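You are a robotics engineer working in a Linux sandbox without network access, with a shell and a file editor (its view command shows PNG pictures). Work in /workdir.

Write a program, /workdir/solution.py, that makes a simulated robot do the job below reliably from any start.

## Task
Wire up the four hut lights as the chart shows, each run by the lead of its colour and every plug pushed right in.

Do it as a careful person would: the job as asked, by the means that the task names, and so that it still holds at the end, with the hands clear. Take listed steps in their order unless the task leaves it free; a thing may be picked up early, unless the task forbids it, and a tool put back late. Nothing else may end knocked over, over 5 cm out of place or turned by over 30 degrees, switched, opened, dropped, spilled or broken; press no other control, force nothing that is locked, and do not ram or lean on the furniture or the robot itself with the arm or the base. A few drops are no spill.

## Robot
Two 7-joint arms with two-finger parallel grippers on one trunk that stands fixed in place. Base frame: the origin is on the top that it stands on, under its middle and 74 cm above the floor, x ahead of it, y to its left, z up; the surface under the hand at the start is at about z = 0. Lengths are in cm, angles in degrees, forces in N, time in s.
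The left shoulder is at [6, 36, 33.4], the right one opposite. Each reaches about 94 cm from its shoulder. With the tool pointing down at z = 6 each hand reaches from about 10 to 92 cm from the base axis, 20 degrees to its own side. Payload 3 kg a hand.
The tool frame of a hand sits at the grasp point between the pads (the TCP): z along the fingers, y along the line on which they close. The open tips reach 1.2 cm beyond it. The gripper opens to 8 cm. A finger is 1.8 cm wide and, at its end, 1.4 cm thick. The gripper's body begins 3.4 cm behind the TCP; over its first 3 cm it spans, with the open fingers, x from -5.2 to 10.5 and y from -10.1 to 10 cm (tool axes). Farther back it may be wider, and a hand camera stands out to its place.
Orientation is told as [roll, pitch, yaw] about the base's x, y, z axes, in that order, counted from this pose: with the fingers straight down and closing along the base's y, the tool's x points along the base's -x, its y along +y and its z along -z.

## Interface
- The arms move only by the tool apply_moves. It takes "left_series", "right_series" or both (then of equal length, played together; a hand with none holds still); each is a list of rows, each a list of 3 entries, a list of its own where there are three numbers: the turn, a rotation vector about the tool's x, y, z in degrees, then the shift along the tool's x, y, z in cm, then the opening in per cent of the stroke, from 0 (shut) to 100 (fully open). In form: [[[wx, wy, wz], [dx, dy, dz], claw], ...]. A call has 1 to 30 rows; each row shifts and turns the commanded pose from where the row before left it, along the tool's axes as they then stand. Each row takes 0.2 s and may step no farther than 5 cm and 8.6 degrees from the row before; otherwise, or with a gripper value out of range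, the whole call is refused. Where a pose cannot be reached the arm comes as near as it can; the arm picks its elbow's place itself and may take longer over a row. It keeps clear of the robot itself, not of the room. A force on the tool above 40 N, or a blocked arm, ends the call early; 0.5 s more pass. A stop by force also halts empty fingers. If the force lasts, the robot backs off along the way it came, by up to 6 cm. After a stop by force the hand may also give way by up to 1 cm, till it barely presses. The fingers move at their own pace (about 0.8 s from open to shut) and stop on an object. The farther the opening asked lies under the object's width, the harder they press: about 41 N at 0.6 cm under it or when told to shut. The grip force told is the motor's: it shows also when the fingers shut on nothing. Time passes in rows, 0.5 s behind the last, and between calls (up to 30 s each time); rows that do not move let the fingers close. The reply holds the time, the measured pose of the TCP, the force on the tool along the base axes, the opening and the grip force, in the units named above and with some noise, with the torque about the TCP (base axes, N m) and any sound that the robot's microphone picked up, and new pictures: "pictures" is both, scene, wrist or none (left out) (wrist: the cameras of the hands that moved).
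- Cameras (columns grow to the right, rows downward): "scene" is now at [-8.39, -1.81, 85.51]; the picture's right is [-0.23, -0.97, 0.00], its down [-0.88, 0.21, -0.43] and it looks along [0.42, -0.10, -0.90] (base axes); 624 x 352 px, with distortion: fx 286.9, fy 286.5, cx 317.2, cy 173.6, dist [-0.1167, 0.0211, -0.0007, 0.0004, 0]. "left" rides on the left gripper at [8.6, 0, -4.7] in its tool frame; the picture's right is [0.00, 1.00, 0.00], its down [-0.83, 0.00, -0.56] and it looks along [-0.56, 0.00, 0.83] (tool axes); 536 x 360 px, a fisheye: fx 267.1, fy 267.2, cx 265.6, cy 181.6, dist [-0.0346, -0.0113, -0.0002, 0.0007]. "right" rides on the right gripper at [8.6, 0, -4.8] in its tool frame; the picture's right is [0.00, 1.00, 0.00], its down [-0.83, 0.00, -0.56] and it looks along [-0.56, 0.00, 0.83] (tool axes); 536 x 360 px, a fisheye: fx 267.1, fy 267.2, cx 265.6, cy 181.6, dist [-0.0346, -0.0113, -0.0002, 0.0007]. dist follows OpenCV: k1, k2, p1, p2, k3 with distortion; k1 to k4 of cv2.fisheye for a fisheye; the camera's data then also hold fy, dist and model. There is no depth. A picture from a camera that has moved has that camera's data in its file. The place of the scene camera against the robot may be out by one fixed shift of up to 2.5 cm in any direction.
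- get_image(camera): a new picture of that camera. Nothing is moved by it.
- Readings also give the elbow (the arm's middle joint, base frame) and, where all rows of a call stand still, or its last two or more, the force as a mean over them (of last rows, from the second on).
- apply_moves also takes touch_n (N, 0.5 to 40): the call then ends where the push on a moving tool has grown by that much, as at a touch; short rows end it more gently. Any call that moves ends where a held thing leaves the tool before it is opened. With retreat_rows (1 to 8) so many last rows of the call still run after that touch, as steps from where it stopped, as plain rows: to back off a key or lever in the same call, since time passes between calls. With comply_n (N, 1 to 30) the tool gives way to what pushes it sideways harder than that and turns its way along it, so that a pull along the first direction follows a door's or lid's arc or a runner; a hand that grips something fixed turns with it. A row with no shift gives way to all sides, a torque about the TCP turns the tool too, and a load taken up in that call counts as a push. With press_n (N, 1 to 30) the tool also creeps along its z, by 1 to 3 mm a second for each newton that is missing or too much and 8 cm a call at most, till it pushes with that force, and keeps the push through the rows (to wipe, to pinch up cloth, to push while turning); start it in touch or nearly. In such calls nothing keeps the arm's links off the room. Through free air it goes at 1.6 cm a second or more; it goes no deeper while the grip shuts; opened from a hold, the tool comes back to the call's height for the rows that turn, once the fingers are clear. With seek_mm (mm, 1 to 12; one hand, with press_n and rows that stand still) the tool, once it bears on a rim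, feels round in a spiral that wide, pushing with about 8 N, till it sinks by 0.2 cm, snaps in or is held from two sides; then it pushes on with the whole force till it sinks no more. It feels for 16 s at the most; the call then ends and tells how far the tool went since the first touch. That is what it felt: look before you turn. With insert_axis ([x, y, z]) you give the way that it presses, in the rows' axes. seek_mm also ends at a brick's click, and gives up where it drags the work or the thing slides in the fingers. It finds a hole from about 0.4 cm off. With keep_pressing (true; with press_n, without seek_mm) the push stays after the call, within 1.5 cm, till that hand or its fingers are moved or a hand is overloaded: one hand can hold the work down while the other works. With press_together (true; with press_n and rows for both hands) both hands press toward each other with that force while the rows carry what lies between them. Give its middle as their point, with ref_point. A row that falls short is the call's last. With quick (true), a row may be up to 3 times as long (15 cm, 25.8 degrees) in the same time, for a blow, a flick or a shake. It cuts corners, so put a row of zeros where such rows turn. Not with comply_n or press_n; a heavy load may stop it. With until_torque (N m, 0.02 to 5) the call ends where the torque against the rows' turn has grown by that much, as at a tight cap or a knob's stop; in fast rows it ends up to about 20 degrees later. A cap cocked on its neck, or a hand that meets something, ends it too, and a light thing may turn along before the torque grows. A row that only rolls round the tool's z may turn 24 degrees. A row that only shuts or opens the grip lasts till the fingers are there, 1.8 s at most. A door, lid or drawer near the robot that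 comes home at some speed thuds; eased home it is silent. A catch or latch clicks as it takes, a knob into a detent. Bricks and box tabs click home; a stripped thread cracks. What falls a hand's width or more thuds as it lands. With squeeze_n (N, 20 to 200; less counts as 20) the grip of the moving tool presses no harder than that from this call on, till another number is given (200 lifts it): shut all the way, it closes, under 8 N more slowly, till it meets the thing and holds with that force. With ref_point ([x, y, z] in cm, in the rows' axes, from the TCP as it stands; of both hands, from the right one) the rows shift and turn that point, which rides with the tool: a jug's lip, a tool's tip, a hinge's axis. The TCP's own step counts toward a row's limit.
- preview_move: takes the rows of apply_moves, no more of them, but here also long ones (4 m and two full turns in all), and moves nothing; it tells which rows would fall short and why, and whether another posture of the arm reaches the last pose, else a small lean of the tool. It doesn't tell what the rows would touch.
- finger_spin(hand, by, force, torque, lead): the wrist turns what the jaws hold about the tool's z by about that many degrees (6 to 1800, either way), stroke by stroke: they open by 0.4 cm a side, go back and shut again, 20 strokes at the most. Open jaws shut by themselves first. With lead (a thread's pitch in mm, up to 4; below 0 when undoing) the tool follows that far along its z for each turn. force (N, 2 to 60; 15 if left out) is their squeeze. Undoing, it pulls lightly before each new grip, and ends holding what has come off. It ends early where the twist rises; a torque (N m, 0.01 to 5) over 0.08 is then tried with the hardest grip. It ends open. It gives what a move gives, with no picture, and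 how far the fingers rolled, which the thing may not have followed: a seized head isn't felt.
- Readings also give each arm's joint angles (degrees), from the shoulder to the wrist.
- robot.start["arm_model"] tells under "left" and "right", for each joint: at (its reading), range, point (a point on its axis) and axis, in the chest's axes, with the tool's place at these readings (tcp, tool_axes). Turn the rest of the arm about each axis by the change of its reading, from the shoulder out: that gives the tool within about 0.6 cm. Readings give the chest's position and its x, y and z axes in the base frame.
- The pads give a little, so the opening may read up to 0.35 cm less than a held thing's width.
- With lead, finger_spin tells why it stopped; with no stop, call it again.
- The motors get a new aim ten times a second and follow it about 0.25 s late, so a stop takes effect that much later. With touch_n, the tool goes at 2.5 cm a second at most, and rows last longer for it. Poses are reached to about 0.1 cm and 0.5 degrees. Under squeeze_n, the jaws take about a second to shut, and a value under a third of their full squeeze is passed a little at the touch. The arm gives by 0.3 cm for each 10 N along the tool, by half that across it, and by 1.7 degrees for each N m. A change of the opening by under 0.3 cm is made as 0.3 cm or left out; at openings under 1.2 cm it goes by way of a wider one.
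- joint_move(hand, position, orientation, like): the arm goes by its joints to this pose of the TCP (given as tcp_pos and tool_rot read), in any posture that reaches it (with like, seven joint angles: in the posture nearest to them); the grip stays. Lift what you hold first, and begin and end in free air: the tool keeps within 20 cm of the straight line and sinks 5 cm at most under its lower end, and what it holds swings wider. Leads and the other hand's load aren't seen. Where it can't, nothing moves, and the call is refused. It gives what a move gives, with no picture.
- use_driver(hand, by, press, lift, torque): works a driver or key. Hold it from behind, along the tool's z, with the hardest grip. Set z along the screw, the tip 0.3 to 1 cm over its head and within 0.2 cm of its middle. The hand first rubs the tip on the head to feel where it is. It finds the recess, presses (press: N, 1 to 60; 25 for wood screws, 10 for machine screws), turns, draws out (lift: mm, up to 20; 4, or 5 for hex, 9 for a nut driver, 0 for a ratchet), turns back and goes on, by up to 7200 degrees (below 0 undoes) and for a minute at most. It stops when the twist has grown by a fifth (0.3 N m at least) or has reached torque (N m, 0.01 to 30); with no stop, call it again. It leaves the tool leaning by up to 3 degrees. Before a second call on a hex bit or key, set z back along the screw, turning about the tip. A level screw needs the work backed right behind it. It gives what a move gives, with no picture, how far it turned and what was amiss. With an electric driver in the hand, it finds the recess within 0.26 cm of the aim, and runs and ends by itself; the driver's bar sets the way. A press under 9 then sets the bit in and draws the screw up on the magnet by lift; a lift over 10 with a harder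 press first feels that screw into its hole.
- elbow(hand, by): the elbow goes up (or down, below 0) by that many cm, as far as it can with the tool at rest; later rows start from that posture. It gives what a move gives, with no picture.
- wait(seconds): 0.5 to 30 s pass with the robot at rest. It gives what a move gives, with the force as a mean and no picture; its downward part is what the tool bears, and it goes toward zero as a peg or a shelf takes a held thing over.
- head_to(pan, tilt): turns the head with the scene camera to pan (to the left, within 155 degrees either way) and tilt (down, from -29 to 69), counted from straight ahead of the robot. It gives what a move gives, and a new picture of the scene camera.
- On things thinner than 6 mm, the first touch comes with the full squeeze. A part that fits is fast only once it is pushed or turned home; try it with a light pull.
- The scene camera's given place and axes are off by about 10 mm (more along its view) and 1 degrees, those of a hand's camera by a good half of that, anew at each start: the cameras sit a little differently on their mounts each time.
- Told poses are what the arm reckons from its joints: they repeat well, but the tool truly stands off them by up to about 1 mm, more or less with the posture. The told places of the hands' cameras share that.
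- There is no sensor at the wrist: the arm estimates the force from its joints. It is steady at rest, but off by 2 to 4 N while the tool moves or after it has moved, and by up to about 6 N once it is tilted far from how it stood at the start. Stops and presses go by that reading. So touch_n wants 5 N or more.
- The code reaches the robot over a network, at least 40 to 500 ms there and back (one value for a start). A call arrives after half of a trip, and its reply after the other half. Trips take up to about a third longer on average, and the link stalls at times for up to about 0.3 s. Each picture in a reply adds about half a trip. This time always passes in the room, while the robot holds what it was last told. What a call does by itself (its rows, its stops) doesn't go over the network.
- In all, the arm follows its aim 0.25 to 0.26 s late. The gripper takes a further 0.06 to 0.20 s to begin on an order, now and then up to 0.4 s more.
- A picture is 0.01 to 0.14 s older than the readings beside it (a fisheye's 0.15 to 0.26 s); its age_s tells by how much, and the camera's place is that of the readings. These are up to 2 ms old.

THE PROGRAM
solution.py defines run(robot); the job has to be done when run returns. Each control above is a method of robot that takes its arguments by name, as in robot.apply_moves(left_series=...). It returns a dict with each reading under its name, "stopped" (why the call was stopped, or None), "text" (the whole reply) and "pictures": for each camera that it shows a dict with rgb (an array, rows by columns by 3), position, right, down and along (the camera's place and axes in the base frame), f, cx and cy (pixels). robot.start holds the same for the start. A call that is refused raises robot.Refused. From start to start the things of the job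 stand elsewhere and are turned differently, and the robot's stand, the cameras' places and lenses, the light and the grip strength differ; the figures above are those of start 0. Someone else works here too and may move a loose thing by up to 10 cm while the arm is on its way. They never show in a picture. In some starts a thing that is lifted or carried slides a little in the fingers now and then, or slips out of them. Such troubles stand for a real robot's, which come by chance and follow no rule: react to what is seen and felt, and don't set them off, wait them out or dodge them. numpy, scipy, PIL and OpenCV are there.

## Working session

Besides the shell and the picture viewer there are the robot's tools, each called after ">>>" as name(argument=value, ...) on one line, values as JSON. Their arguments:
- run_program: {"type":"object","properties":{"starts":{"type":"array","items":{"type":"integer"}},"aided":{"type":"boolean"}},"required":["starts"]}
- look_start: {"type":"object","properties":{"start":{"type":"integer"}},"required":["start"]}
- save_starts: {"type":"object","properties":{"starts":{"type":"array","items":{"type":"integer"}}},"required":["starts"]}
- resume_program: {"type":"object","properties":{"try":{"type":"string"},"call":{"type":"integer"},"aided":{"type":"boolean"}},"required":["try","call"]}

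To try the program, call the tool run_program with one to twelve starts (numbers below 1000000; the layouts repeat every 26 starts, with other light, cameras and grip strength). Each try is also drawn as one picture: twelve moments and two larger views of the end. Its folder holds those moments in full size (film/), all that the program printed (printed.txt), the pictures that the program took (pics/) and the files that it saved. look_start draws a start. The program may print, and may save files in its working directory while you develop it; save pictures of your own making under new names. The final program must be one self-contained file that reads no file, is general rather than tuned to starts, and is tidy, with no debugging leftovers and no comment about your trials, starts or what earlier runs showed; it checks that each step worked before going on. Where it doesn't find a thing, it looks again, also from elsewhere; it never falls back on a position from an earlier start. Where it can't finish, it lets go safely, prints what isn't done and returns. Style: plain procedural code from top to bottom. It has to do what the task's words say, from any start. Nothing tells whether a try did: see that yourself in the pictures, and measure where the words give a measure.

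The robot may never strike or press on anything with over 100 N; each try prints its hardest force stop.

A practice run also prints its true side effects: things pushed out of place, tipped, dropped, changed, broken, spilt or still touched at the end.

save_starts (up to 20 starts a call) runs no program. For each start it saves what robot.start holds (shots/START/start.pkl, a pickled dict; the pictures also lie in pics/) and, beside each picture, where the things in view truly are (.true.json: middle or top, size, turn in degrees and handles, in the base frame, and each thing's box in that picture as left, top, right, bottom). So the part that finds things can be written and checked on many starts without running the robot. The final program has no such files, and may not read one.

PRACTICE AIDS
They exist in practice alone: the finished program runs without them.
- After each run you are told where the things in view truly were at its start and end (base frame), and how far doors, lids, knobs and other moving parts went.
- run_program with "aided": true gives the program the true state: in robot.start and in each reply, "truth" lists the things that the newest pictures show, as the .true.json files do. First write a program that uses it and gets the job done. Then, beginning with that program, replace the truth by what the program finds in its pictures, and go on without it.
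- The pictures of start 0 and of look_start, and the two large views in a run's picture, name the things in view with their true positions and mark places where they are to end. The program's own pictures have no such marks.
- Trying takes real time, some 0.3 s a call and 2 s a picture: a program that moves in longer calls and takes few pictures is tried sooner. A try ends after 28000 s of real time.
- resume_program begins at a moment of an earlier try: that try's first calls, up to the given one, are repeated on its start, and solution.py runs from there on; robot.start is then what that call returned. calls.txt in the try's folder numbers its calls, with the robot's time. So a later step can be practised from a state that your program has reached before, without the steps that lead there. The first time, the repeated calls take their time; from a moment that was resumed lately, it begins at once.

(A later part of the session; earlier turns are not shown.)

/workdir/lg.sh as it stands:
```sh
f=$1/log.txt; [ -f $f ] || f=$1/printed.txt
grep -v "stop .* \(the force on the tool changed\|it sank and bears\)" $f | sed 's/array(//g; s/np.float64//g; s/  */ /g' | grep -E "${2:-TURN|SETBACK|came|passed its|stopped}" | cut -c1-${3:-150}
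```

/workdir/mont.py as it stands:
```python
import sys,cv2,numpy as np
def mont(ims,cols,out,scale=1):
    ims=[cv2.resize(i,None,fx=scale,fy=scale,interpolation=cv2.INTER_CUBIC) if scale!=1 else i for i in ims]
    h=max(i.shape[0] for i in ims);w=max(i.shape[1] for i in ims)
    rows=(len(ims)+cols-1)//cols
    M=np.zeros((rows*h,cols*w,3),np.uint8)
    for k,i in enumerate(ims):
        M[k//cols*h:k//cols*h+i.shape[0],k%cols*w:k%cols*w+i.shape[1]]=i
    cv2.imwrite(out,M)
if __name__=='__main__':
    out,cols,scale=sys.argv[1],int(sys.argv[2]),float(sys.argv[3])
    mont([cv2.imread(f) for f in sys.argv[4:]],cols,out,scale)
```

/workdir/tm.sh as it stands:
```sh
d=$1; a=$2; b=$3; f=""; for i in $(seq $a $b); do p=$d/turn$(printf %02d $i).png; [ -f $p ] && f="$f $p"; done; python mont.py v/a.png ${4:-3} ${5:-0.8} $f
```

>>> run_program(starts=[70229,70240,70244,70235,70251,70228,70231,70237,70238,70241,70242,70247])

```text
start 70229: the program ran to its end; ended at 1688 s after 925 calls; force stops 1, the hardest at 40 N; side effects: none; picture: runs/043_start70229/film.png
truly, at the start (base frame, cm): black lead middle [29.5, -13.7, 0.7]; black plug middle [26.2, 12.5, 0.7], turned -174.0 degrees; black plug middle [28.4, -39.9, 0.7], turned -7.0 degrees; yellow lead middle [30.5, -18.1, 0.3]; yellow plug middle [32.2, 7.6, 0.7], turned 8.0 degrees; yellow plug middle [25.7, -43.7, 0.7], turned -178.0 degrees; blue lead middle [37.3, -14.8, 0.3]; blue plug middle [37.2, 11.8, 0.7], turned -18.0 degrees; blue plug middle [37.3, -41.4, 0.7], turned -47.0 degrees; red lead middle [25.1, 2.2, 0.3]; red plug middle [25.3, 28.9, 0.7], turned -10.0 degrees; red plug middle [25.0, -24.4, 0.7], turned -10.0 degrees; green lead middle [29.7, -10.2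, 0.3]; green plug middle [28.6, 16.4, 0.7], turned 1.0 degrees; green plug middle [30.1, -36.8, 0.7], turned 179.0 degrees; wiring chart middle [59.1, -5.9, 13.3], turned -88.0 degrees
truly, at the end (base frame, cm): black lead middle [24.9, 0.8, 0.9]; black plug middle [38.1, 2.0, 2.6], turned -88.0 degrees; black plug middle [38.1, -5.5, 2.6], turned 71.0 degrees; yellow lead middle [24.7, 1.2, 1.2]; yellow plug middle [38.1, 11.0, 2.6], turned 91.0 degrees; yellow plug middle [38.1, -9.5, 2.6], turned 88.0 degrees; blue lead middle [26.4, -29.1, 1.3]; blue plug middle [38.1, -43.5, 2.6], turned -90.0 degrees; blue plug middle [38.1, -13.5, 2.6], turned -90.0 degrees; red lead middle [27.9, 1.3, 1.6]; red plug middle [38.1, 20.0, 2.6], turned 90.0 degrees; red plug middle [38.1, -17.5, 2.6], turned 90.0 degrees; green lead middle [24.4, -27.5, 0.9]; green plug middle [38.1, -21.5, 2.6], turned 90.0 degrees; green plug middle [38.1, -33.5, 2.6], turned -77.0 degrees
All ten plugs are pushed right in.

start 70240: the program ran to its end; ended at 2633 s after 1290 calls; force stops 0; side effects: none; picture: runs/043_start70240/film.png
truly, at the start (base frame, cm): black lead middle [28.7, -21.1, 0.3]; black plug middle [22.6, 4.1, 0.7], turned 32.0 degrees; black plug middle [29.1, -47.6, 0.7], turned -179.0 degrees; yellow lead middle [34.1, -26.8, 0.3]; yellow plug middle [33.3, -0.2, 0.7], turned -44.0 degrees; yellow plug middle [34.7, -53.4, 0.7], turned -47.0 degrees; blue lead middle [31.0, -4.8, 0.4]; blue plug middle [26.4, 21.2, 0.7], turned 3.0 degrees; blue plug middle [35.8, -31.0, 0.7], turned -177.0 degrees; red lead middle [28.4, -6.3, 0.3]; red plug middle [32.2, 20.0, 0.7], turned -13.0 degrees; red plug middle [24.7, -32.6, 0.7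], turned -14.0 degrees; green lead middle [19.4, -16.1, 0.3]; green plug middle [21.9, 10.3, 0.7], turned -174.0 degrees; green plug middle [17.2, -42.7, 0.7], turned -170.0 degrees; wiring chart middle [62.2, -15.7, 13.3], turned -90.0 degrees
truly, at the end (base frame, cm): black lead middle [29.1, 0.1, 1.4]; black plug middle [38.1, -10.5, 2.6], turned -90.0 degrees; black plug middle [38.1, -3.0, 2.6], turned -90.0 degrees; yellow lead middle [25.1, -3.0, 0.7]; yellow plug middle [38.1, 6.0, 2.6], turned 90.0 degrees; yellow plug middle [38.1, -14.5, 2.6], turned -87.0 degrees; blue lead middle [27.5, -32.7, 1.7]; blue plug middle [38.1, -18.5, 2.6], turned -89.0 degrees; blue plug middle [38.1, -48.5, 2.6], turned 91.0 degrees; red lead middle [32.1, -3.2, 2.1]; red plug middle [38.1, -22.5, 2.5], turned 77.0 degrees; red plug middle [38.1, 15.0, 2.6], turned -90.0 degrees; green lead middle [24.3, -31.4, 0.9]; green plug middle [38.1, -26.5, 2.6], turned 95.0 degrees; green plug middle [38.1, -38.6, 2.5], turned -76.0 degrees
All ten plugs are pushed right in.

start 70244: the program ran to its end; ended at 2234 s after 1159 calls; force stops 5, the hardest at 40 N; side effects: none; picture: runs/043_start70244/film.png
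truly, at the start (base frame, cm): black lead middle [34.5, -24.7, 0.3]; black plug middle [35.8, 1.8, 0.7], turned 4.0 degrees; black plug middle [33.5, -51.3, 0.7], turned 178.0 degrees; yellow lead middle [30.3, -17.2, 0.4]; yellow plug middle [32.4, 9.2, 0.7], turned -4.0 degrees; yellow plug middle [28.8, -43.6, 0.7], turned -180.0 degrees; blue lead middle [30.8, -11.0, 0.4]; blue plug middle [31.4, 15.6, 0.7], turned 173.0 degrees; blue plug middle [29.8, -37.5, 0.7], turned -3.0 degrees; red lead middle [31.8, 2.0, 0.3]; red plug middle [28.9, 28.4, 0.7], turned -163.0 degrees; red plug middle [35.8, -24.4, 0.7], turned 39.0 degrees; green lead middle [20.5, -24.5, 0.3]; green plug middle [19.7, 2.2, 0.7], turned -4.0 degrees; green plug middle [21.5, -51.1, 0.7], turned -172.0 degrees; wiring chart middle [60.9, -20.2, 13.3], turned -96.0 degrees
truly, at the end (base frame, cm): black lead middle [34.3, 4.1, 1.6]; black plug middle [38.1, 2.0, 2.6], turned 90.0 degrees; black plug middle [38.1, -5.5, 2.6], turned 90.0 degrees; yellow lead middle [33.5, 3.1, 1.6]; yellow plug middle [38.1, 11.1, 2.6], turned 89.0 degrees; yellow plug middle [38.1, -9.5, 2.6], turned 90.0 degrees; blue lead middle [34.7, -25.7, 2.5]; blue plug middle [38.1, -13.5, 2.6], turned 90.0 degrees; blue plug middle [38.1, -43.5, 2.6], turned -88.0 degrees; red lead middle [28.1, 1.2, 0.9]; red plug middle [38.1, 20.0, 2.6], turned 88.0 degrees; red plug middle [38.1, -17.5, 2.6], turned 88.0 degrees; green lead middle [24.3, -27.2, 0.9]; green plug middle [38.1, -33.5, 2.6], turned 63.0 degrees
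All ten plugs are pushed right in.

start 70235: the program ran to its end; ended at 2461 s after 1328 calls; force stops 1, the hardest at 40 N; side effects: none; picture: runs/043_start70235/film.png
truly, at the start (base frame, cm): black lead middle [23.7, -12.3, 0.3]; black plug middle [23.2, 14.3, 0.7], turned 0.0 degrees; black plug middle [24.3, -38.9, 0.7], turned -178.0 degrees; yellow lead middle [30.1, -19.9, 0.3]; yellow plug middle [30.1, 6.6, 0.7], turned -1.0 degrees; yellow plug middle [30.0, -46.4, 0.7], turned -179.0 degrees; blue lead middle [30.1, -2.5, 0.3]; blue plug middle [28.5, 24.0, 0.7], turned -176.0 degrees; blue plug middle [31.4, -29.1, 0.7], turned -1.0 degrees; red lead middle [19.3, 6.3, 0.3]; red plug middle [19.3, 32.9, 0.7], turned -8.0 degrees; red plug middle [19.3, -20.3, 0.7], turned -10.0 degrees; green lead middle [18.2, -17.7, 0.3]; green plug middle [17.5, 8.9, 0.7], turned -4.0 degrees; green plug middle [19.0, -44.3, 0.7], turned -172.0 degrees; wiring chart middle [54.2, -6.9, 13.3], turned -87.0 degrees
truly, at the end (base frame, cm): black lead middle [21.0, 7.9, 1.2]; black plug middle [33.1, 7.0, 2.6], turned 90.0 degrees; black plug middle [33.1, -0.5, 2.6], turned 88.0 degrees; yellow lead middle [20.1, 4.5, 1.1]; yellow plug middle [33.1, -4.5, 2.6], turned 90.0 degrees; yellow plug middle [33.1, 16.0, 2.6], turned 90.0 degrees; blue lead middle [22.2, -25.3, 1.5]; blue plug middle [33.1, -38.5, 2.6], turned 90.0 degrees; blue plug middle [33.1, -8.5, 2.6], turned 91.0 degrees; red lead middle [23.2, 6.2, 1.8]; red plug middle [33.1, -12.5, 2.6], turned 90.0 degrees; red plug middle [33.1, 25.0, 2.6], turned 90.0 degrees; green lead middle [19.4, -23.1, 0.9]; green plug middle [33.1, -16.5, 2.6], turned 90.0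 degrees; green plug middle [33.1, -28.5, 2.6], turned 91.0 degrees
All ten plugs are pushed right in.

start 70251: the program ran to its end; ended at 1598 s after 882 calls; force stops 2, the hardest at 40 N; side effects: none; picture: runs/043_start70251/film.png
truly, at the start (base frame, cm): black lead middle [21.3, -12.9, 0.3]; black plug middle [21.2, 13.7, 0.7], turned 0.0 degrees; black plug middle [21.6, -39.5, 0.7], turned -179.0 degrees; yellow lead middle [27.7, -10.8, 0.3]; yellow plug middle [27.3, 15.6, 0.7], turned 173.0 degrees; yellow plug middle [28.0, -37.3, 0.7], turned 1.0 degrees; blue lead middle [28.9, 1.4, 0.3]; blue plug middle [31.8, 27.4, 0.7], turned -2.0 degrees; blue plug middle [24.4, -24.4, 0.7], turned -179.0 degrees; red lead middle [28.6, 2.6, 0.4]; red plug middle [23.3, 27.6, 0.7], turned -177.0 degrees; red plug middle [30.8, -21.7, 0.7], turned -23.0 degrees; green lead middle [15.6, -5.1, 0.3]; green plug middle [14.3, 21.5, 0.7], turned -3.0 degrees; green plug middle [17.0, -31.7, 0.7], turned -171.0 degrees; wiring chart middle [55.2, -3.4, 13.3], turned -88.0 degrees
truly, at the end (base frame, cm): black lead middle [19.5, 3.1, 0.9]; black plug middle [33.1, 7.0, 2.6], turned 87.0 degrees; black plug middle [33.1, -0.5, 2.6], turned 95.0 degrees; yellow lead middle [19.8, 6.2, 1.0]; yellow plug middle [33.1, 16.0, 2.6], turned 89.0 degrees; yellow plug middle [33.1, -4.5, 2.6], turned -87.0 degrees; blue lead middle [21.1, -23.7, 1.2]; blue plug middle [33.1, -8.5, 2.6], turned 89.0 degrees; blue plug middle [33.1, -38.5, 2.6], turned 95.0 degrees; red lead middle [22.9, 6.4, 1.5]; red plug middle [33.1, 25.0, 2.6], turned 90.0 degrees; red plug middle [33.1, -12.5, 2.6], turned 92.0 degrees; green lead middle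 [19.3, -22.5, 1.0]; green plug middle [33.1, -16.5, 2.6], turned 90.0 degrees; green plug middle [33.1, -28.5, 2.6], turned -91.0 degrees
All ten plugs are pushed right in.

start 70228: the program ran to its end; ended at 1427 s after 779 calls; force stops 1, the hardest at 40 N; side effects: none; picture: runs/043_start70228/film.png
truly, at the start (base frame, cm): black lead middle [26.0, -22.2, 0.3]; black plug middle [26.5, 4.4, 0.7], turned -2.0 degrees; black plug middle [25.7, -48.9, 0.7], turned 180.0 degrees; yellow lead middle [33.2, -19.6, 0.3]; yellow plug middle [32.0, 6.7, 0.7], turned 16.0 degrees; yellow plug middle [35.7, -45.8, 0.7], turned -163.0 degrees; blue lead middle [35.8, -0.4, 0.3]; blue plug middle [35.5, 26.2, 0.7], turned -8.0 degrees; blue plug middle [37.6, -26.9, 0.7], turned -34.0 degrees; red lead middle [30.9, -9.7, 0.4]; red plug middle [24.7, 16.1, 0.7], turned -166.0 degrees; red plug middle [36.6, -35.5, 0.7], turned 7.0 degrees; green lead middle [32.1, -7.5, 0.3]; green plug middle [33.1, 19.1, 0.7], turned -5.0 degrees; green plug middle [31.8, -34.1, 0.7], turned -169.0 degrees; wiring chart middle [59.6, -21.2, 13.3], turned -90.0 degrees
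truly, at the end (base frame, cm): black lead middle [25.2, 2.0, 0.8]; black plug middle [38.1, 2.0, 2.6], turned 89.0 degrees; black plug middle [38.1, -5.5, 2.6], turned 72.0 degrees; yellow lead middle [25.0, 1.7, 1.0]; yellow plug middle [38.1, 11.0, 2.6], turned 80.0 degrees; yellow plug middle [38.1, -9.5, 2.6], turned 93.0 degrees; blue lead middle [26.2, -28.7, 1.0]; blue plug middle [38.1, -13.5, 2.6], turned 88.0 degrees; blue plug middle [38.1, -43.5, 2.5], turned -85.0 degrees; red lead middle [28.1, 1.3, 1.3]; red plug middle [38.1, 20.0, 2.6], turned 96.0 degrees; red plug middle [38.1, -17.5, 2.6], turned 90.0 degrees; green lead middle [24.3, -27.5, 0.8]; green plug middle [38.1, -21.5, 2.6], turned 90.0 degrees; green plug middle [38.1, -33.5, 2.6], turned -64.0 degrees
All ten plugs are pushed right in.

start 70231: the program ran to its end; ended at 1140 s after 698 calls; force stops 0; side effects: none; picture: runs/043_start70231/film.png
truly, at the start (base frame, cm): black lead middle [28.1, -16.3, 0.3]; black plug middle [26.8, 10.3, 0.7], turned 2.0 degrees; black plug middle [29.5, -42.8, 0.7], turned -176.0 degrees; yellow lead middle [34.6, -9.9, 0.3]; yellow plug middle [35.1, 16.7, 0.7], turned -18.0 degrees; yellow plug middle [34.0, -36.6, 0.7], turned -126.0 degrees; blue lead middle [30.7, -3.8, 0.3]; blue plug middle [30.3, 22.9, 0.7], turned -17.0 degrees; blue plug middle [31.0, -30.4, 0.7], turned -46.0 degrees; red lead middle [20.5, -4.7, 0.3]; red plug middle [15.8, 21.5, 0.7], turned 1.0 degrees; red plug middle [25.1, -31.0, 0.7], turned 1.0 degrees; green lead middle [21.0, -23.9, 0.3]; green plug middle [17.1, 2.4, 0.7], turned 3.0 degrees; green plug middle [25.0, -50.2, 0.7], turned -165.0 degrees; wiring chart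 middle [59.9, -19.0, 13.3], turned -92.0 degrees
truly, at the end (base frame, cm): black lead middle [24.5, -0.6, 0.9]; black plug middle [38.1, 2.0, 2.6], turned 86.0 degrees; black plug middle [38.1, -5.5, 2.6], turned -91.0 degrees; yellow lead middle [24.8, 0.8, 1.1]; yellow plug middle [38.1, 11.1, 2.6], turned -91.0 degrees; yellow plug middle [38.1, -9.5, 2.6], turned -90.0 degrees; blue lead middle [29.9, -24.8, 1.5]; blue plug middle [38.1, -13.5, 2.6], turned 90.0 degrees; blue plug middle [38.1, -43.5, 2.6], turned -89.0 degrees; red lead middle [28.0, 1.3, 2.0]; red plug middle [38.1, 20.0, 2.6], turned -91.0 degrees; red plug middle [38.1, -17.5, 2.6], turned 95.0 degrees; green lead middle [24.3, -27.0, 1.0]; green plug middle [38.1, -21.5, 2.6], turned 90.0 degrees; green plug middle [38.1, -33.5, 2.6], turned 90.0 degrees
All ten plugs are pushed right in.

start 70237: the program ran to its end; ended at 1153 s after 698 calls; force stops 0; side effects: none; picture: runs/043_start70237/film.png
truly, at the start (base frame, cm): black lead middle [27.7, -19.5, 0.3]; black plug middle [28.1, 7.1, 0.7], turned -2.0 degrees; black plug middle [27.3, -46.1, 0.7], turned 180.0 degrees; yellow lead middle [37.1, -9.4, 0.3]; yellow plug middle [37.0, 17.2, 0.7], turned -17.0 degrees; yellow plug middle [37.1, -36.0, 0.7], turned -121.0 degrees; blue lead middle [34.5, -18.4, 0.3]; blue plug middle [35.7, 8.2, 0.7], turned -21.0 degrees; blue plug middle [33.1, -45.0, 0.7], turned -50.0 degrees; red lead middle [22.6, -1.1, 0.3]; red plug middle [28.4, 24.9, 0.7], turned -31.0 degrees; red plug middle [16.8, -27.0, 0.7], turned 44.0 degrees; green lead middle [19.2, -12.1, 0.3]; green plug middle [22.0, 14.4, 0.7], turned -13.0 degrees; green plug middle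 [16.5, -38.6, 0.7], turned -179.0 degrees; wiring chart middle [58.3, -8.7, 13.3], turned -92.0 degrees
truly, at the end (base frame, cm): black lead middle [24.6, -0.8, 0.9]; black plug middle [38.1, 2.0, 2.6], turned 87.0 degrees; black plug middle [38.1, -5.5, 2.6], turned 97.0 degrees; yellow lead middle [24.8, 1.2, 1.0]; yellow plug middle [38.1, 11.0, 2.6], turned 89.0 degrees; yellow plug middle [38.1, -9.5, 2.6], turned 105.0 degrees; blue lead middle [26.1, -28.1, 1.1]; blue plug middle [38.1, -13.5, 2.6], turned 90.0 degrees; blue plug middle [38.1, -43.5, 2.6], turned 84.0 degrees; red lead middle [27.9, 1.2, 1.4]; red plug middle [38.1, 20.0, 2.6], turned 89.0 degrees; red plug middle [38.1, -17.5, 2.6], turned 138.0 degrees; green lead middle [24.3, -27.3, 0.9]; green plug middle [38.1, -21.5, 2.6], turned 87.0 degrees; green plug middle [38.1, -33.5, 2.6], turned 83.0 degrees
All ten plugs are pushed right in.

start 70238: the program ran to its end; ended at 1208 s after 669 calls; force stops 0; side effects: none; picture: runs/043_start70238/film.png
truly, at the start (base frame, cm): black lead middle [32.0, -26.6, 0.3]; black plug middle [28.1, -0.6, 0.7], turned -1.0 degrees; black plug middle [37.2, -52.5, 0.7], turned -170.0 degrees; yellow lead middle [33.1, -18.8, 0.3]; yellow plug middle [33.1, 7.7, 0.7], turned -178.0 degrees; yellow plug middle [33.5, -45.4, 0.7], turned 4.0 degrees; blue lead middle [34.8, -8.7, 0.3]; blue plug middle [33.7, 17.9, 0.7], turned -4.0 degrees; blue plug middle [35.8, -35.3, 0.7], turned -171.0 degrees; red lead middle [27.0, -2.2, 0.3]; red plug middle [29.8, 24.2, 0.7], turned -16.0 degrees; red plug middle [24.2, -28.7, 0.7], turned -17.0 degrees; green lead middle [21.6, -24.8, 0.3]; green plug middle [15.2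, 1.0, 0.7], turned 7.0 degrees; green plug middle [28.1, -50.7, 0.7], turned -159.0 degrees; wiring chart middle [62.4, -21.7, 13.3], turned -90.0 degrees
truly, at the end (base frame, cm): black lead middle [24.6, -0.4, 0.8]; black plug middle [38.1, 2.0, 2.6], turned 90.0 degrees; black plug middle [38.1, -5.5, 2.6], turned -62.0 degrees; yellow lead middle [24.8, 1.5, 0.9]; yellow plug middle [38.1, 11.0, 2.6], turned 92.0 degrees; yellow plug middle [38.1, -9.5, 2.6], turned 87.0 degrees; blue lead middle [26.1, -28.9, 1.0]; blue plug middle [38.1, -13.5, 2.6], turned 90.0 degrees; blue plug middle [38.1, -43.5, 2.5], turned -70.0 degrees; red lead middle [28.0, 1.2, 1.4]; red plug middle [38.1, 20.0, 2.6], turned -95.0 degrees; red plug middle [38.1, -17.5, 2.6], turned -91.0 degrees; green lead middle [24.7, -27.1, 1.1]; green plug middle [38.1, -21.5, 2.6], turned -90.0 degrees; green plug middle [38.1, -33.5, 2.6], turned -88.0 degrees
All ten plugs are pushed right in.

start 70241: the program ran to its end; ended at 1309 s after 778 calls; force stops 0; side effects: none; picture: runs/043_start70241/film.png
truly, at the start (base frame, cm): black lead middle [23.3, -23.3, 0.3]; black plug middle [11.5, 0.4, 0.7], turned 25.0 degrees; black plug middle [29.6, -48.4, 0.7], turned 180.0 degrees; yellow lead middle [34.4, -16.4, 0.3]; yellow plug middle [31.9, 9.9, 0.7], turned 16.0 degrees; yellow plug middle [33.4, -42.9, 0.7], turned 177.0 degrees; blue lead middle [37.0, 1.3, 0.3]; blue plug middle [37.2, 27.9, 0.7], turned -131.0 degrees; blue plug middle [36.5, -25.3, 0.7], turned -6.0 degrees; red lead middle [31.7, -14.2, 0.4]; red plug middle [28.6, 11.9, 0.7], turned -177.0 degrees; red plug middle [32.6, -40.1, 0.7], turned -10.0 degrees; green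 lead middle [16.4, -13.5, 0.3]; green plug middle [16.4, 13.1, 0.7], turned -3.0 degrees; green plug middle [16.5, -40.2, 0.7], turned -178.0 degrees; wiring chart middle [62.1, -13.9, 13.3], turned -92.0 degrees
truly, at the end (base frame, cm): black lead middle [33.6, -6.0, 1.2]; black plug middle [38.1, 2.0, 2.6], turned 90.0 degrees; black plug middle [38.1, -5.5, 2.6], turned -88.0 degrees; yellow lead middle [24.9, 1.5, 0.8]; yellow plug middle [38.1, 11.0, 2.6], turned 95.0 degrees; yellow plug middle [38.1, -9.5, 2.6], turned 88.0 degrees; blue lead middle [26.2, -27.5, 1.0]; blue plug middle [38.1, -13.5, 2.6], turned 90.0 degrees; blue plug middle [38.1, -43.5, 2.6], turned -90.0 degrees; red lead middle [28.0, 1.2, 1.1]; red plug middle [38.1, 20.0, 2.6], turned 91.0 degrees; red plug middle [38.1, -17.5, 2.6], turned 91.0 degrees; green lead middle [24.4, -27.2, 0.8]; green plug middle [38.1, -21.5, 2.6], turned 90.0 degrees; green plug middle [38.1, -33.5, 2.5], turned 26.0 degrees
All ten plugs are pushed right in.

start 70242: the program ran to its end; ended at 1735 s after 848 calls; force stops 0; side effects: none; picture: runs/043_start70242/film.png
truly, at the start (base frame, cm): black lead middle [29.1, -18.9, 0.3]; black plug middle [27.3, 7.4, 0.7], turned 177.0 degrees; black plug middle [30.1, -45.2, 0.7], turned -2.0 degrees; yellow lead middle [36.5, -15.9, 0.3]; yellow plug middle [36.4, 10.7, 0.7], turned -17.0 degrees; yellow plug middle [36.7, -42.5, 0.7], turned -124.0 degrees; blue lead middle [29.3, -15.7, 0.3]; blue plug middle [31.0, 10.6, 0.7], turned 175.0 degrees; blue plug middle [25.0, -41.8, 0.7], turned 2.0 degrees; red lead middle [23.0, -1.4, 0.3]; red plug middle [27.4, 24.7, 0.7], turned 172.0 degrees; red plug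 middle [18.2, -27.2, 0.7], turned 4.0 degrees; green lead middle [24.3, -27.3, 0.3]; green plug middle [18.8, -1.3, 0.7], turned 6.0 degrees; green plug middle [29.7, -53.3, 0.7], turned -171.0 degrees; wiring chart middle [62.0, -19.2, 13.3], turned -87.0 degrees
truly, at the end (base frame, cm): black lead middle [24.5, -0.6, 0.9]; black plug middle [38.1, 2.0, 2.6], turned 88.0 degrees; black plug middle [38.1, -5.5, 2.6], turned -85.0 degrees; yellow lead middle [24.8, 1.0, 1.2]; yellow plug middle [38.1, 11.0, 2.6], turned -91.0 degrees; yellow plug middle [38.1, -9.5, 2.6], turned -90.0 degrees; blue lead middle [26.2, -28.3, 1.1]; blue plug middle [38.1, -13.5, 2.6], turned 93.0 degrees; blue plug middle [38.1, -43.5, 2.6], turned -86.0 degrees; red lead middle [27.9, 1.3, 1.4]; red plug middle [38.1, 20.0, 2.6], turned 92.0 degrees; red plug middle [38.1, -17.5, 2.6], turned 90.0 degrees; green lead middle [24.3, -27.4, 0.8]; green plug middle [38.1, -21.5, 2.6], turned 92.0 degrees; green plug middle [38.1, -33.5, 2.5], turned 65.0 degrees
All ten plugs are pushed right in.

start 70247: the program ran to its end; ended at 1553 s after 767 calls; force stops 0; side effects: none; picture: runs/043_start70247/film.png
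truly, at the start (base frame, cm): black lead middle [27.2, -30.8, 0.3]; black plug middle [28.1, -4.2, 0.7], turned -3.0 degrees; black plug middle [26.4, -57.4, 0.7], turned 179.0 degrees; yellow lead middle [36.1, -21.6, 0.3]; yellow plug middle [35.4, 5.1, 0.7], turned -21.0 degrees; yellow plug middle [36.8, -48.2, 0.7], turned -148.0 degrees; blue lead middle [32.3, -12.9, 0.3]; blue plug middle [28.5, 13.5, 0.7], turned -139.0 degrees; blue plug middle [34.6, -39.4, 0.7], turned -17.0 degrees; red lead middle [21.7, -21.3, 0.3]; red plug middle [25.1, 5.1, 0.7], turned -177.0 degrees; red plug middle [18.3, -47.7, 0.7], turned 22.0 degrees; green lead middle [19.3, -31.5, 0.3]; green plug middle [20.0, -4.9, 0.7], turned -8.0 degrees; green plug middle [18.9, -58.1, 0.7], turned -175.0 degrees; wiring chart middle [60.5, -10.1, 13.3], turned -89.0 degrees
truly, at the end (base frame, cm): black lead middle [24.6, -6.2, 0.9]; black plug middle [38.1, -3.0, 2.6], turned 92.0 degrees; black plug middle [38.1, -10.5, 2.6], turned 87.0 degrees; yellow lead middle [24.8, -4.3, 1.0]; yellow plug middle [38.1, 6.0, 2.6], turned 92.0 degrees; yellow plug middle [38.1, -14.5, 2.6], turned -51.0 degrees; blue lead middle [35.7, -29.4, 2.2]; blue plug middle [38.1, -18.5, 2.6], turned -91.0 degrees; blue plug middle [38.1, -48.5, 2.6], turned -127.0 degrees; red lead middle [28.0, -3.6, 1.4]; red plug middle [38.1, 15.0, 2.6], turned 90.0 degrees; red plug middle [38.1, -22.5, 2.6], turned 84.0 degrees; green lead middle [24.3, -32.3, 0.9]; green plug middle [38.1, -26.5, 2.6], turned 141.0 degrees; green plug middle [38.1, -38.5, 2.5], turned -2.0 degrees
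All ten plugs are pushed right in.
```

```bash
cd /workdir && for r in runs/043_*; do echo "== $r $(sh lg.sh $r TURN | wc -l)"; sh lg.sh $r "SETBACK|WIDE|stop |JSTOP|pressed .* False" 420 | sed 's/(the readings are.*measured one//' | head -30; done
```

```text
== runs/043_start70228 18
1014 stop left stopped in row 1 (left hand): the force on the tool passed its limit at 40 N (the readings are from after the stop); the commanded pose is now the mea
== runs/043_start70229 24
305 SETBACK the fingers did not get it
342 SETBACK it no longer lies there
384 stop left stopped in row 1 (left hand): the force on the tool passed its limit at 40 N (the readings are from after the stop); the commanded pose is now the mea
950 WIDE 2
1143 SETBACK it does not lie as it did
== runs/043_start70231 16
134 SETBACK it does not lie as it did
== runs/043_start70235 34
489 SETBACK the right arm found no way
756 stop left stopped in row 9 (left hand): the force on the tool passed its limit at 40 N (the readings are from after the stop); the commanded pose is now the mea
985 SETBACK the right arm found no way
1541 SETBACK it did not go in
1664 SETBACK it did not go in
1791 SETBACK it did not go in
1835 pressed 1 False
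1844 SETBACK the right arm found no way
1991 SETBACK the right arm found no way
2437 SETBACK the left arm found no way
2437 SETBACK the left arm found no way
== runs/043_start70237 16
== runs/043_start70238 15
== runs/043_start70240 32
1007 SETBACK it does not lie as it did
1114 SETBACK it did not go in
1157 WIDE 2
1245 SETBACK the fingers did not get it
1998 pressed cells False
2181 WIDE 2
== runs/043_start70241 19
599 SETBACK the fingers did not get it
808 SETBACK it does not lie as it did
== runs/043_start70242 20
1442 SETBACK it did not go in
== runs/043_start70244 29
922 SETBACK the right arm found no way
1596 stop right stopped in row 11 (right hand): the force on the tool passed its limit at 40 N (the readings are from after the stop); the commanded pose is now the m
1661 SETBACK it did not go in
1758 stop left stopped in row 8 (left hand): the force on the tool passed its limit at 40 N (the readings are from after the stop); the commanded pose is now the mea
1781 stop left stopped in row 7 (left hand): the force on the tool passed its limit at 40 N (the readings are from after the stop); the commanded pose is now the mea
1800 stop left stopped in row 9 (left hand): the force on the tool passed its limit at 40 N (the readings are from after the stop); the commanded pose is now the mea
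1802 SETBACK it did not go in
1892 stop left stopped in row 3 (left hand): the force on the tool passed its limit at 40 N (the readings are from after the stop); the commanded pose is now the mea
== runs/043_start70247 17
553 SETBACK the right arm found no way
576 WIDE 2
== runs/043_start70251 21
200 stop left stopped in row 1 (left hand): the force on the tool passed its limit at 40 N (the readings are from after the stop); the commanded pose is now the mea
201 stop left stopped in row 1 (left hand): the force on the tool passed its limit at 40 N (the readings are from after the stop); the commanded pose is now the mea
201 SETBACK it did not come up
505 SETBACK the right arm found no way
681 SETBACK the right arm found no way
1263 SETBACK the right arm found no way
```

View /workdir/runs/043_start70244/film.png

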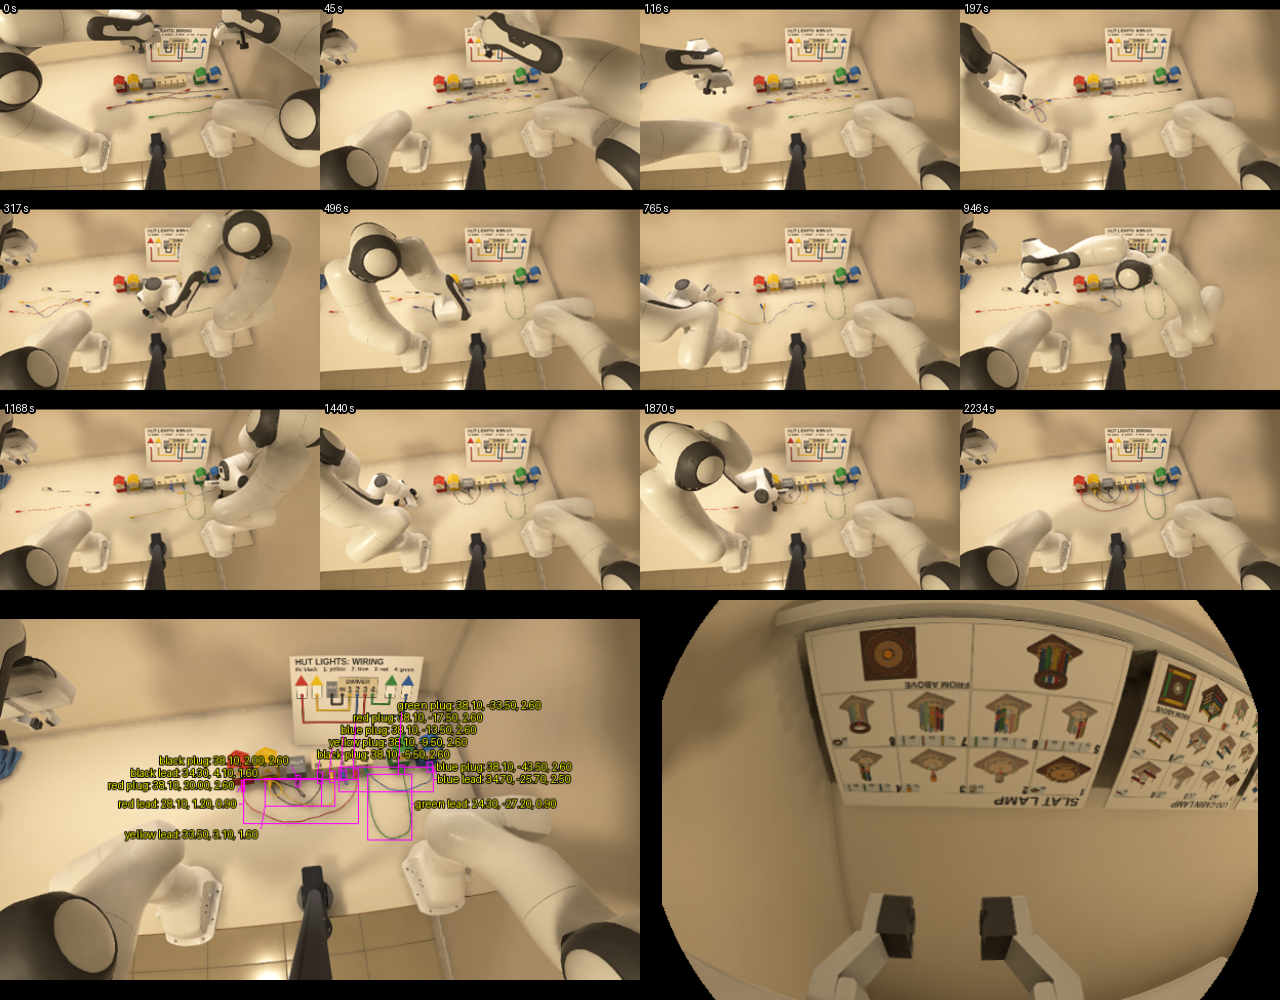

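```bash
cd /workdir && sh lg.sh runs/043_start70244 "." 170 | awk '$1>=1540' | grep -v "hover fit" | sed 's/(the readings are.*//' ; ls runs/043_start70244/turn*.pkl | tail -1; cat raw.py
```

```text
1545 TURN 24 yellow [22.2 21.6] 139 right yellow hut turn 0 tilt 30 tips 0.12 cost 1.32 cpu 1.1
1562 shut 1.25 [22.72 21.18 1.54]
1581 seek 20 [37.13 11.32 3.48] 1.25 [-3. 0.4 0.2] 
1584 straighten 16 [37.16 11.34 3.47] 1.25 [-14. -2.1 3.4] 
1587 straighten 16 [37.16 11.33 3.46] 1.25 [-15.7 -1. 5.4] 
1590 straighten 20 [37.24 11.29 3.31] 1.25 [-19.2 -2.1 8.7] 
1593 straighten 20 [37.28 11.25 3.07] 1.25 [-23. -9.2 14.6] 
1596 stop right stopped in row 11 (right hand): the force on the tool passed its limit at 40 N 
1596 straighten 20 [37.36 11.19 2.89] 1.25 [-3.5 -2.2 2.7] 
1598 shut 1.25 [35.68 11.15 2.85]
1599 shut 1.25 [36.11 11.34 3.42]
1609 seek 20 [37.11 11.22 3.04] 1.25 [-2.6 1. 1.7] 
1612 straighten 16 [37.18 11.22 3.07] 1.25 [-14.8 -0.8 -5.7] 
1615 straighten 16 [37.19 11.25 3.25] 1.25 [-16. 0.5 -14.3] 
1618 straighten 20 [37.19 11.25 3.26] 1.25 [-19. -1. -12.6] 
1621 straighten 20 [37.22 11.28 3.24] 1.25 [-20.6 -5.4 -2.8] 
1624 straighten 20 [37.26 11.33 3.19] 1.25 [-19.1 -10.1 12. ] 
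1628 straighten 20 [37.27 11.34 3.17] 1.25 [-18.8 -9.5 11.7] 
1630 straighten 25 [37.29 11.32 3.17] 1.25 [-23.3 -6.9 6.5] 
1632 shut 1.25 [36.44 11.35 3.09]
1632 shut 1.25 [36.1 11.34 3.42]
1638 seek 28 [37.26 11.28 3.22] 1.25 [-3.9 -0.3 0.1] 
1641 straighten 16 [37.3 11.28 3.23] 1.25 [-16.1 -0.7 -2.8] 
1644 straighten 16 [37.29 11.27 3.24] 1.25 [-16.6 1.6 -7.4] 
1647 straighten 20 [37.29 11.28 3.24] 1.25 [-20.2 -1.7 -6. ] 
1650 straighten 20 [37.31 11.28 3.23] 1.25 [-20. -1.9 0.4] 
1653 straighten 20 [37.35 11.32 3.17] 1.25 [-21.5 -8. 15.3] 
1656 straighten 20 [37.36 11.29 3.12] 1.25 [-18.4 -2.4 12. ] 
1659 straighten 25 [37.33 11.25 3.09] 1.25 [-26.9 -7.3 11.2] 
1660 shut 1.25 [36.61 11.23 3.06]
1661 SETBACK it did not go in
1697 TURN 25 yellow [22.8 21.1] 98 left yellow hut turn 0 tilt 30 tips 0.12 cost 2.21 cpu 0.9
1726 shut 1.22 [22.96 20.34 1.69]
1747 seek 20 [37.28 11.09 3.64] 1.2 [-2.4 -0.1 0.4] 
1750 straighten 16 [37.3 11.1 3.61] 1.2 [-15.5 -0.1 4.4] 
1753 straighten 16 [37.3 11.1 3.61] 1.2 [-15.6 0.1 4.3] 
1756 straighten 20 [37.34 11.11 3.49] 1.2 [-18.3 -2.1 6.9] 
1758 stop left stopped in row 8 (left hand): the force on the tool passed its limit at 40 N 
1758 straighten 20 [37.34 11.1 3.4 ] 1.2 [-1.5 -0.2 5.2] 
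1759 shut 1.2 [35.64 11.13 3.36]
1760 shut 1.2 [35.93 11.14 3.61]
1770 seek 20 [37.11 11.17 3.33] 1.22 [ 0.3 -0.9 1.2] 
1773 straighten 16 [37.18 11.15 3.51] 1.22 [-11.6 0.1 -4.6] 
1776 straighten 16 [37.23 11.14 3.58] 1.22 [-16.1 0.4 -2.6] 
1779 straighten 20 [37.24 11.14 3.58] 1.22 [-19.1 1.8 3.7] 
1781 stop left stopped in row 7 (left hand): the force on the tool passed its limit at 40 N 
1781 straighten 20 [37.25 11.12 3.46] 1.22 [-1.3 -0.5 2.5] 
1782 shut 1.22 [35.58 11.15 3.41]
1783 shut 1.22 [35.94 11.12 3.63]
1788 seek 28 [37.27 11.13 3.41] 1.22 [ 1.2 -0.4 1.5] 
1792 straighten 16 [37.31 11.14 3.56] 1.22 [-16.6 -3.1 0.2] 
1795 straighten 16 [37.31 11.14 3.56] 1.22 [-16.5 -2.7 0.1] 
1798 straighten 20 [37.31 11.14 3.55] 1.22 [-21.9 -1. 7. ] 
1800 stop left stopped in row 9 (left hand): the force on the tool passed its limit at 40 N 
1800 straighten 20 [37.34 11.07 3.31] 1.22 [-0.3 -0.4 1.4] 
1801 shut 1.22 [35.62 11.12 3.32]
1802 SETBACK it did not go in
1840 TURN 26 yellow [23. 20.7] 84 left yellow hut turn 0 tilt 30 tips 0.12 cost 3.36 cpu 0.8
1860 shut 1.22 [22.88 20.05 1.63]
1878 seek 20 [37.3 11.13 3.44] 1.2 [-0.9 -0.6 1.3] 
1881 straighten 16 [37.34 11.13 3.44] 1.2 [-12. -0.2 -2. ] 
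1884 straighten 16 [37.31 11.12 3.48] 1.22 [-16.3 -3.1 -3.4] 
1887 straighten 20 [37.32 11.12 3.47] 1.22 [-19.1 -1.7 2.7] 
1890 straighten 20 [37.39 11.09 3.18] 1.22 [-25.6 -5.1 13.7] 
1892 stop left stopped in row 3 (left hand): the force on the tool passed its limit at 40 N 
1892 straighten 20 [37.39 11.09 3.19] 1.22 [ 0.5 -1.9 1. ] 
1893 shut 1.22 [35.7 11.12 3.12]
1894 shut 1.22 [35.96 11.09 3.58]
1898 seek 20 [37.46 11.11 3.39] 1.22 [ 3.5 -1.9 -1.7] SNAP
1927 TURN 27 red [30.2 37.1] -90 left 3 turn 0 tilt 12 tips 0.12 cost 2.06 cpu 2.0
1944 shut 1.22 [30.17 37.65 1.53]
1966 seek 20 [ 37.69 -17.5 3.42] 1.22 [ 0.5 -0.3 1.3] SNAP
1988 TURN 28 red [23.2 28. ] 89 right red hut turn 20 tilt 30 tips 0.12 cost 1.83 cpu 1.3
2012 shut 1.22 [23.31 27.22 1.67]
2028 seek 20 [37.04 20.17 3.62] 1.22 [-2.3 2. -0.6] SNAP
2052 PRESS ALL
2052 press again red hut
2062 shut 1.25 [37.26 20.12 3.49]
2066 straighten 22 [37.3 20.18 3.48] 1.25 [-22.9 -6.8 5.4] 
2068 pressed red hut True
2068 press again yellow hut
2076 shut 1.27 [37.18 11.16 3.59]
2079 straighten 22 [37.35 11.22 3.64] 1.27 [-22.6 -5.4 5.4] 
2082 pressed yellow hut True
2082 press again cells
2088 shut 1.2 [37.24 2.3 3.47]
2092 straighten 22 [37.27 2.34 3.48] 1.25 [-21.9 -2.6 5. ] 
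2095 pressed cells True
2095 press again IN
2103 shut 1.22 [37.42 -5.44 3.53]
2106 straighten 22 [37.44 -5.43 3.54] 1.22 [-22.1 -0.6 3.8] 
2109 pressed IN True
2109 press again 1
2124 shut 1.25 [37.21 -9.56 3.53]
2127 straighten 22 [37.24 -9.54 3.55] 1.25 [-21.1 0. 2.9] 
2130 pressed 1 True
2130 press again 2
2136 shut 1.25 [ 37.27 -13.47 3.47]
2140 straighten 22 [ 37.29 -13.54 3.46] 1.25 [-23.1 4.1 3.7] 
2143 pressed 2 True
2143 press again 3
2149 shut 1.2 [ 37.15 -17.42 3.54]
2152 straighten 22 [ 37.18 -17.45 3.55] 1.2 [-22. -0.7 3.2] 
2155 pressed 3 True
2155 press again 4
2162 shut 1.25 [ 37.17 -21.37 3.57]
2165 straighten 22 [ 37.21 -21.41 3.61] 1.25 [-22.3 2.3 4.4] 
2168 pressed 4 True
2168 press again green hut
2193 shut 1.2 [ 37.14 -33.5 3.52]
2196 straighten 22 [ 37.36 -33.52 3.46] 1.22 [-20.5 10. 3.5] 
2199 pressed green hut True
2199 press again blue hut
2206 shut 1.2 [ 37.14 -43.21 3.5 ]
2210 straighten 22 [ 37.18 -43.31 3.42] 1.2 [-23. 12.3 4.9] 
2213 pressed blue hut True
runs/043_start70244/turn30.pkl
import sys,pickle,cv2,numpy as np,glob
from mont import mont
d=sys.argv[1];ims=[]
for a in sys.argv[2:]:
    if a[0]=='h':
        v,p=pickle.load(open(sorted(glob.glob(d+'/d*hover.pkl'))[int(a[1:])],'rb'));V=[v]
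    else:
        t,_,k=a.partition(':');V=pickle.load(open(d+'/turn%02d.pkl'%int(t),'rb'))['views']
        V=sorted(V,key=lambda v:-v['place'][1])
        if k: V=[V[int(k)]]
    for v in V:
        i=v['rgb'][::-1,::-1,::-1].copy();cv2.putText(i,a,(4,18),0,.6,(255,0,255),2);ims.append(i)
mont(ims,3,'v/b.png',1.1)
```

```bash
cd /workdir && python raw.py runs/043_start70244 24:1 25:1 26:1 27:1 30:1 30:2
```

```text
(no output)
```

View /workdir/v/b.png

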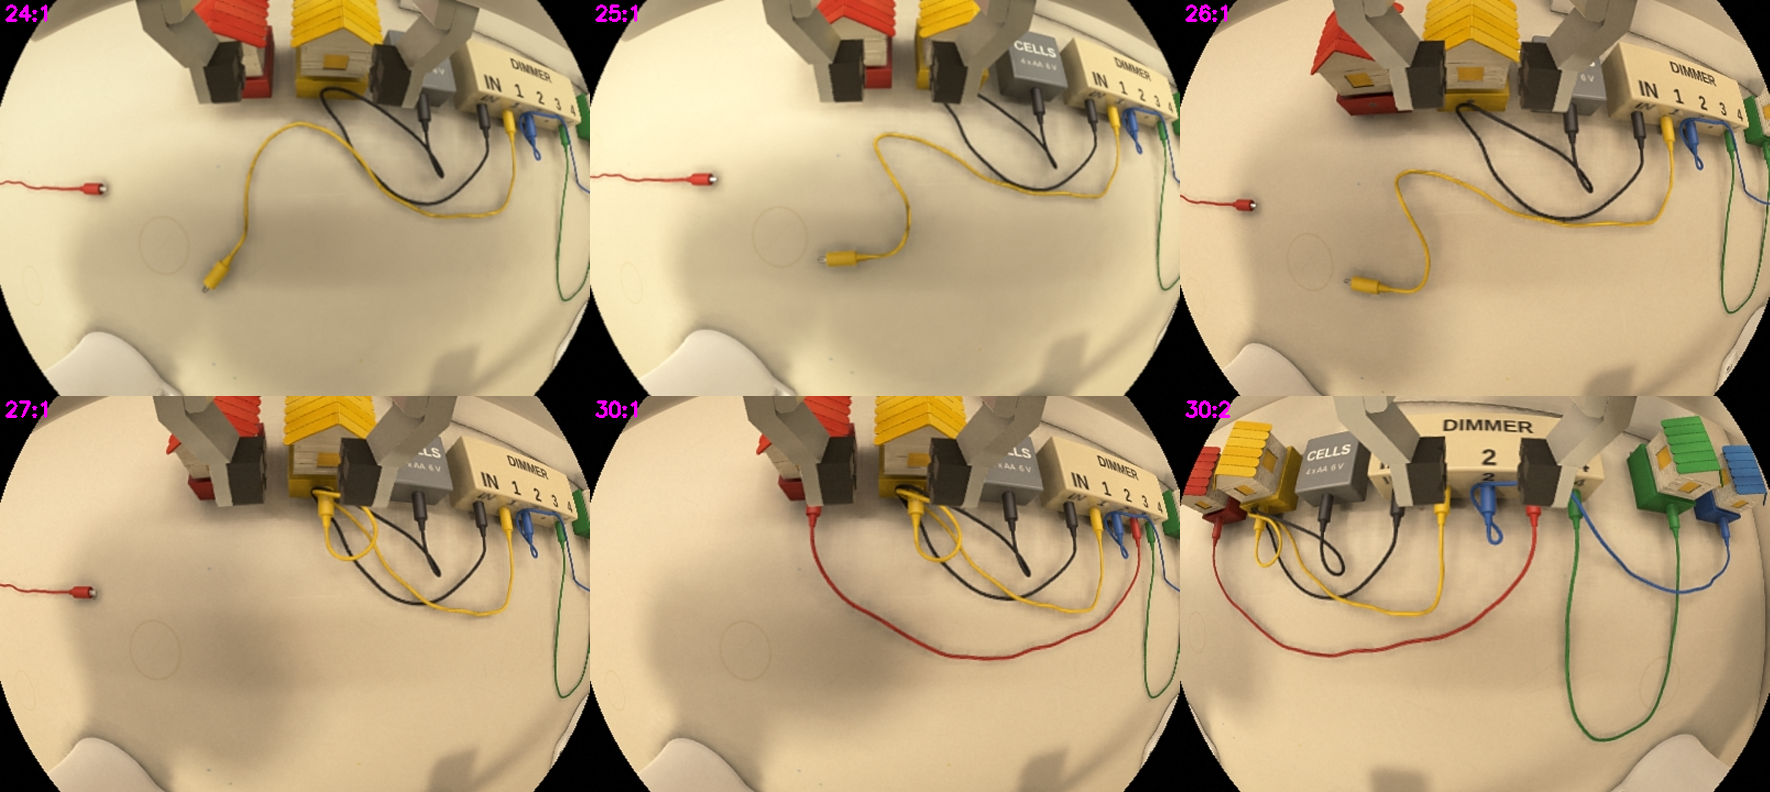

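```bash
cd /workdir && sh lg.sh runs/043_start70244 "TURN" 130 | sed -n 1,26p; sh tm.sh runs/043_start70244 8 25 3 0.6
```

```text
112 TURN 0 yellow [32.4 9.3] 88 left tow plug [32.4 9.3] to [40.6 95.5] turn 140 tilt -12 tips 0.33 cost 3.02 cpu 1.9
167 TURN 1 red [32. 54.5] 117 left tow plug [32. 54.5] to [ 33.6 101.6] turn -160 tilt 8 tips 0.33 cost 2.98 cpu 16.8
239 TURN 2 black [35.9 13.2] 89 left tow cord [35.3 2.9] to [47.6 79.2] turn -1 tilt 8 tips -0.05 cost 3.65 cpu 1.3
293 TURN 3 green [19.8 2.1] 89 right tow plug [19.8 2.1] to [29.6 34.6] turn 40 tilt 8 tips 0.33 cost 1.88 cpu 2.7
356 TURN 4 green [ 24.6 -17.8] -97 left green hut turn 0 tilt 30 tips 0.12 cost 2.19 cpu 1.3
414 TURN 5 green [28. 13.3] 78 left 4 turn 0 tilt 12 tips 0.12 cost 1.40 cpu 0.9
465 TURN 6 blue [34.8 43.4] -91 left tow cord [32.4 64. ] to [27.5 10.6] turn 39 tilt 8 tips -0.05 cost 4.57 cpu 1.3
518 TURN 7 yellow [39. 54.5] 84 left tow plug [39. 54.5] to [40.6 95.5] turn 0 tilt 8 tips 0.33 cost 2.50 cpu 2.1
576 TURN 8 blue [25.8 46.1] 58 left tow plug [25.8 46.1] to [19.5 7.6] turn -180 tilt 30 tips 0.33 cost -0.07 cpu 3.3
639 TURN 9 blue [19.8 9.2] 93 right tow plug [19.8 9.2] to [ 25.5 -10.4] turn -180 tilt 8 tips 0.33 cost -0.62 cpu 0.9
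697 TURN 10 blue [36.8 24.9] 0 right tow cord [27.2 18.7] to [17.6 16.6] turn 97 tilt 8 tips -0.05 cost -2.78 cpu 1.5
745 TURN 11 yellow [34.9 57.1] 57 left tow plug [34.9 57.1] to [40.6 95.5] turn 0 tilt 8 tips 0.33 cost 3.12 cpu 0.7
797 TURN 12 blue [20.5 20.6] 139 right 2 turn 0 tilt 12 tips 0.12 cost 0.08 cpu 1.6
864 TURN 13 blue [37.6 28.4] 64 right tow cord [30.6 19.4] to [23.5 -1.4] turn -20 tilt 8 tips -0.05 cost 5.71 cpu 1.0
912 TURN 14 yellow [33.8 37.7] 72 left tow plug [33.8 37.7] to [40.6 95.5] turn -180 tilt 30 tips 0.33 cost 11.32 cpu 1.2
948 TURN 15 blue [32.1 6.5] 73 left tow cord [29.3 -0.3] to [ 23.5 -25.4] turn 163 tilt 8 tips -0.05 cost 5.79 cpu 0.6
1010 TURN 16 blue [ 27.7 -18.8] 58 left tow cord [ 25.8 -29.1] to [29.5 4.6] turn 132 tilt 8 tips -0.05 cost 7.37 cpu 1.1
1064 TURN 17 blue [24.7 12.7] 97 left tow plug [24.7 12.7] to [27.6 22.6] turn 0 tilt 30 tips 0.33 cost 5.30 cpu 0.5
1124 TURN 18 blue [27.9 22.2] 79 right blue hut turn 0 tilt 30 tips 0.12 cost 2.18 cpu 1.5
1192 TURN 19 yellow [20.9 13.9] 89 left tow plug [20.9 13.9] to [40.6 95.5] turn 0 tilt 30 tips 0.33 cost 4.12 cpu 2.0
1269 TURN 20 black [41.2 37.4] -99 left IN turn 0 tilt 12 tips 0.12 cost 1.30 cpu 1.6
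1332 TURN 21 black [36.8 41.7] 49 right cells turn 0 tilt 12 tips 0.33 cost 1.97 cpu 1.2
1416 TURN 22 yellow [36.5 38.4] -64 left 1 turn 0 tilt 12 tips 0.12 cost 1.73 cpu 1.8
1482 TURN 23 yellow [33. 35.] 78 right tow plug [33. 35.] to [23.6 19.6] turn 40 tilt 8 tips 0.33 cost 5.03 cpu 0.6
1545 TURN 24 yellow [22.2 21.6] 139 right yellow hut turn 0 tilt 30 tips 0.12 cost 1.32 cpu 1.1
1697 TURN 25 yellow [22.8 21.1] 98 left yellow hut turn 0 tilt 30 tips 0.12 cost 2.21 cpu 0.9
```

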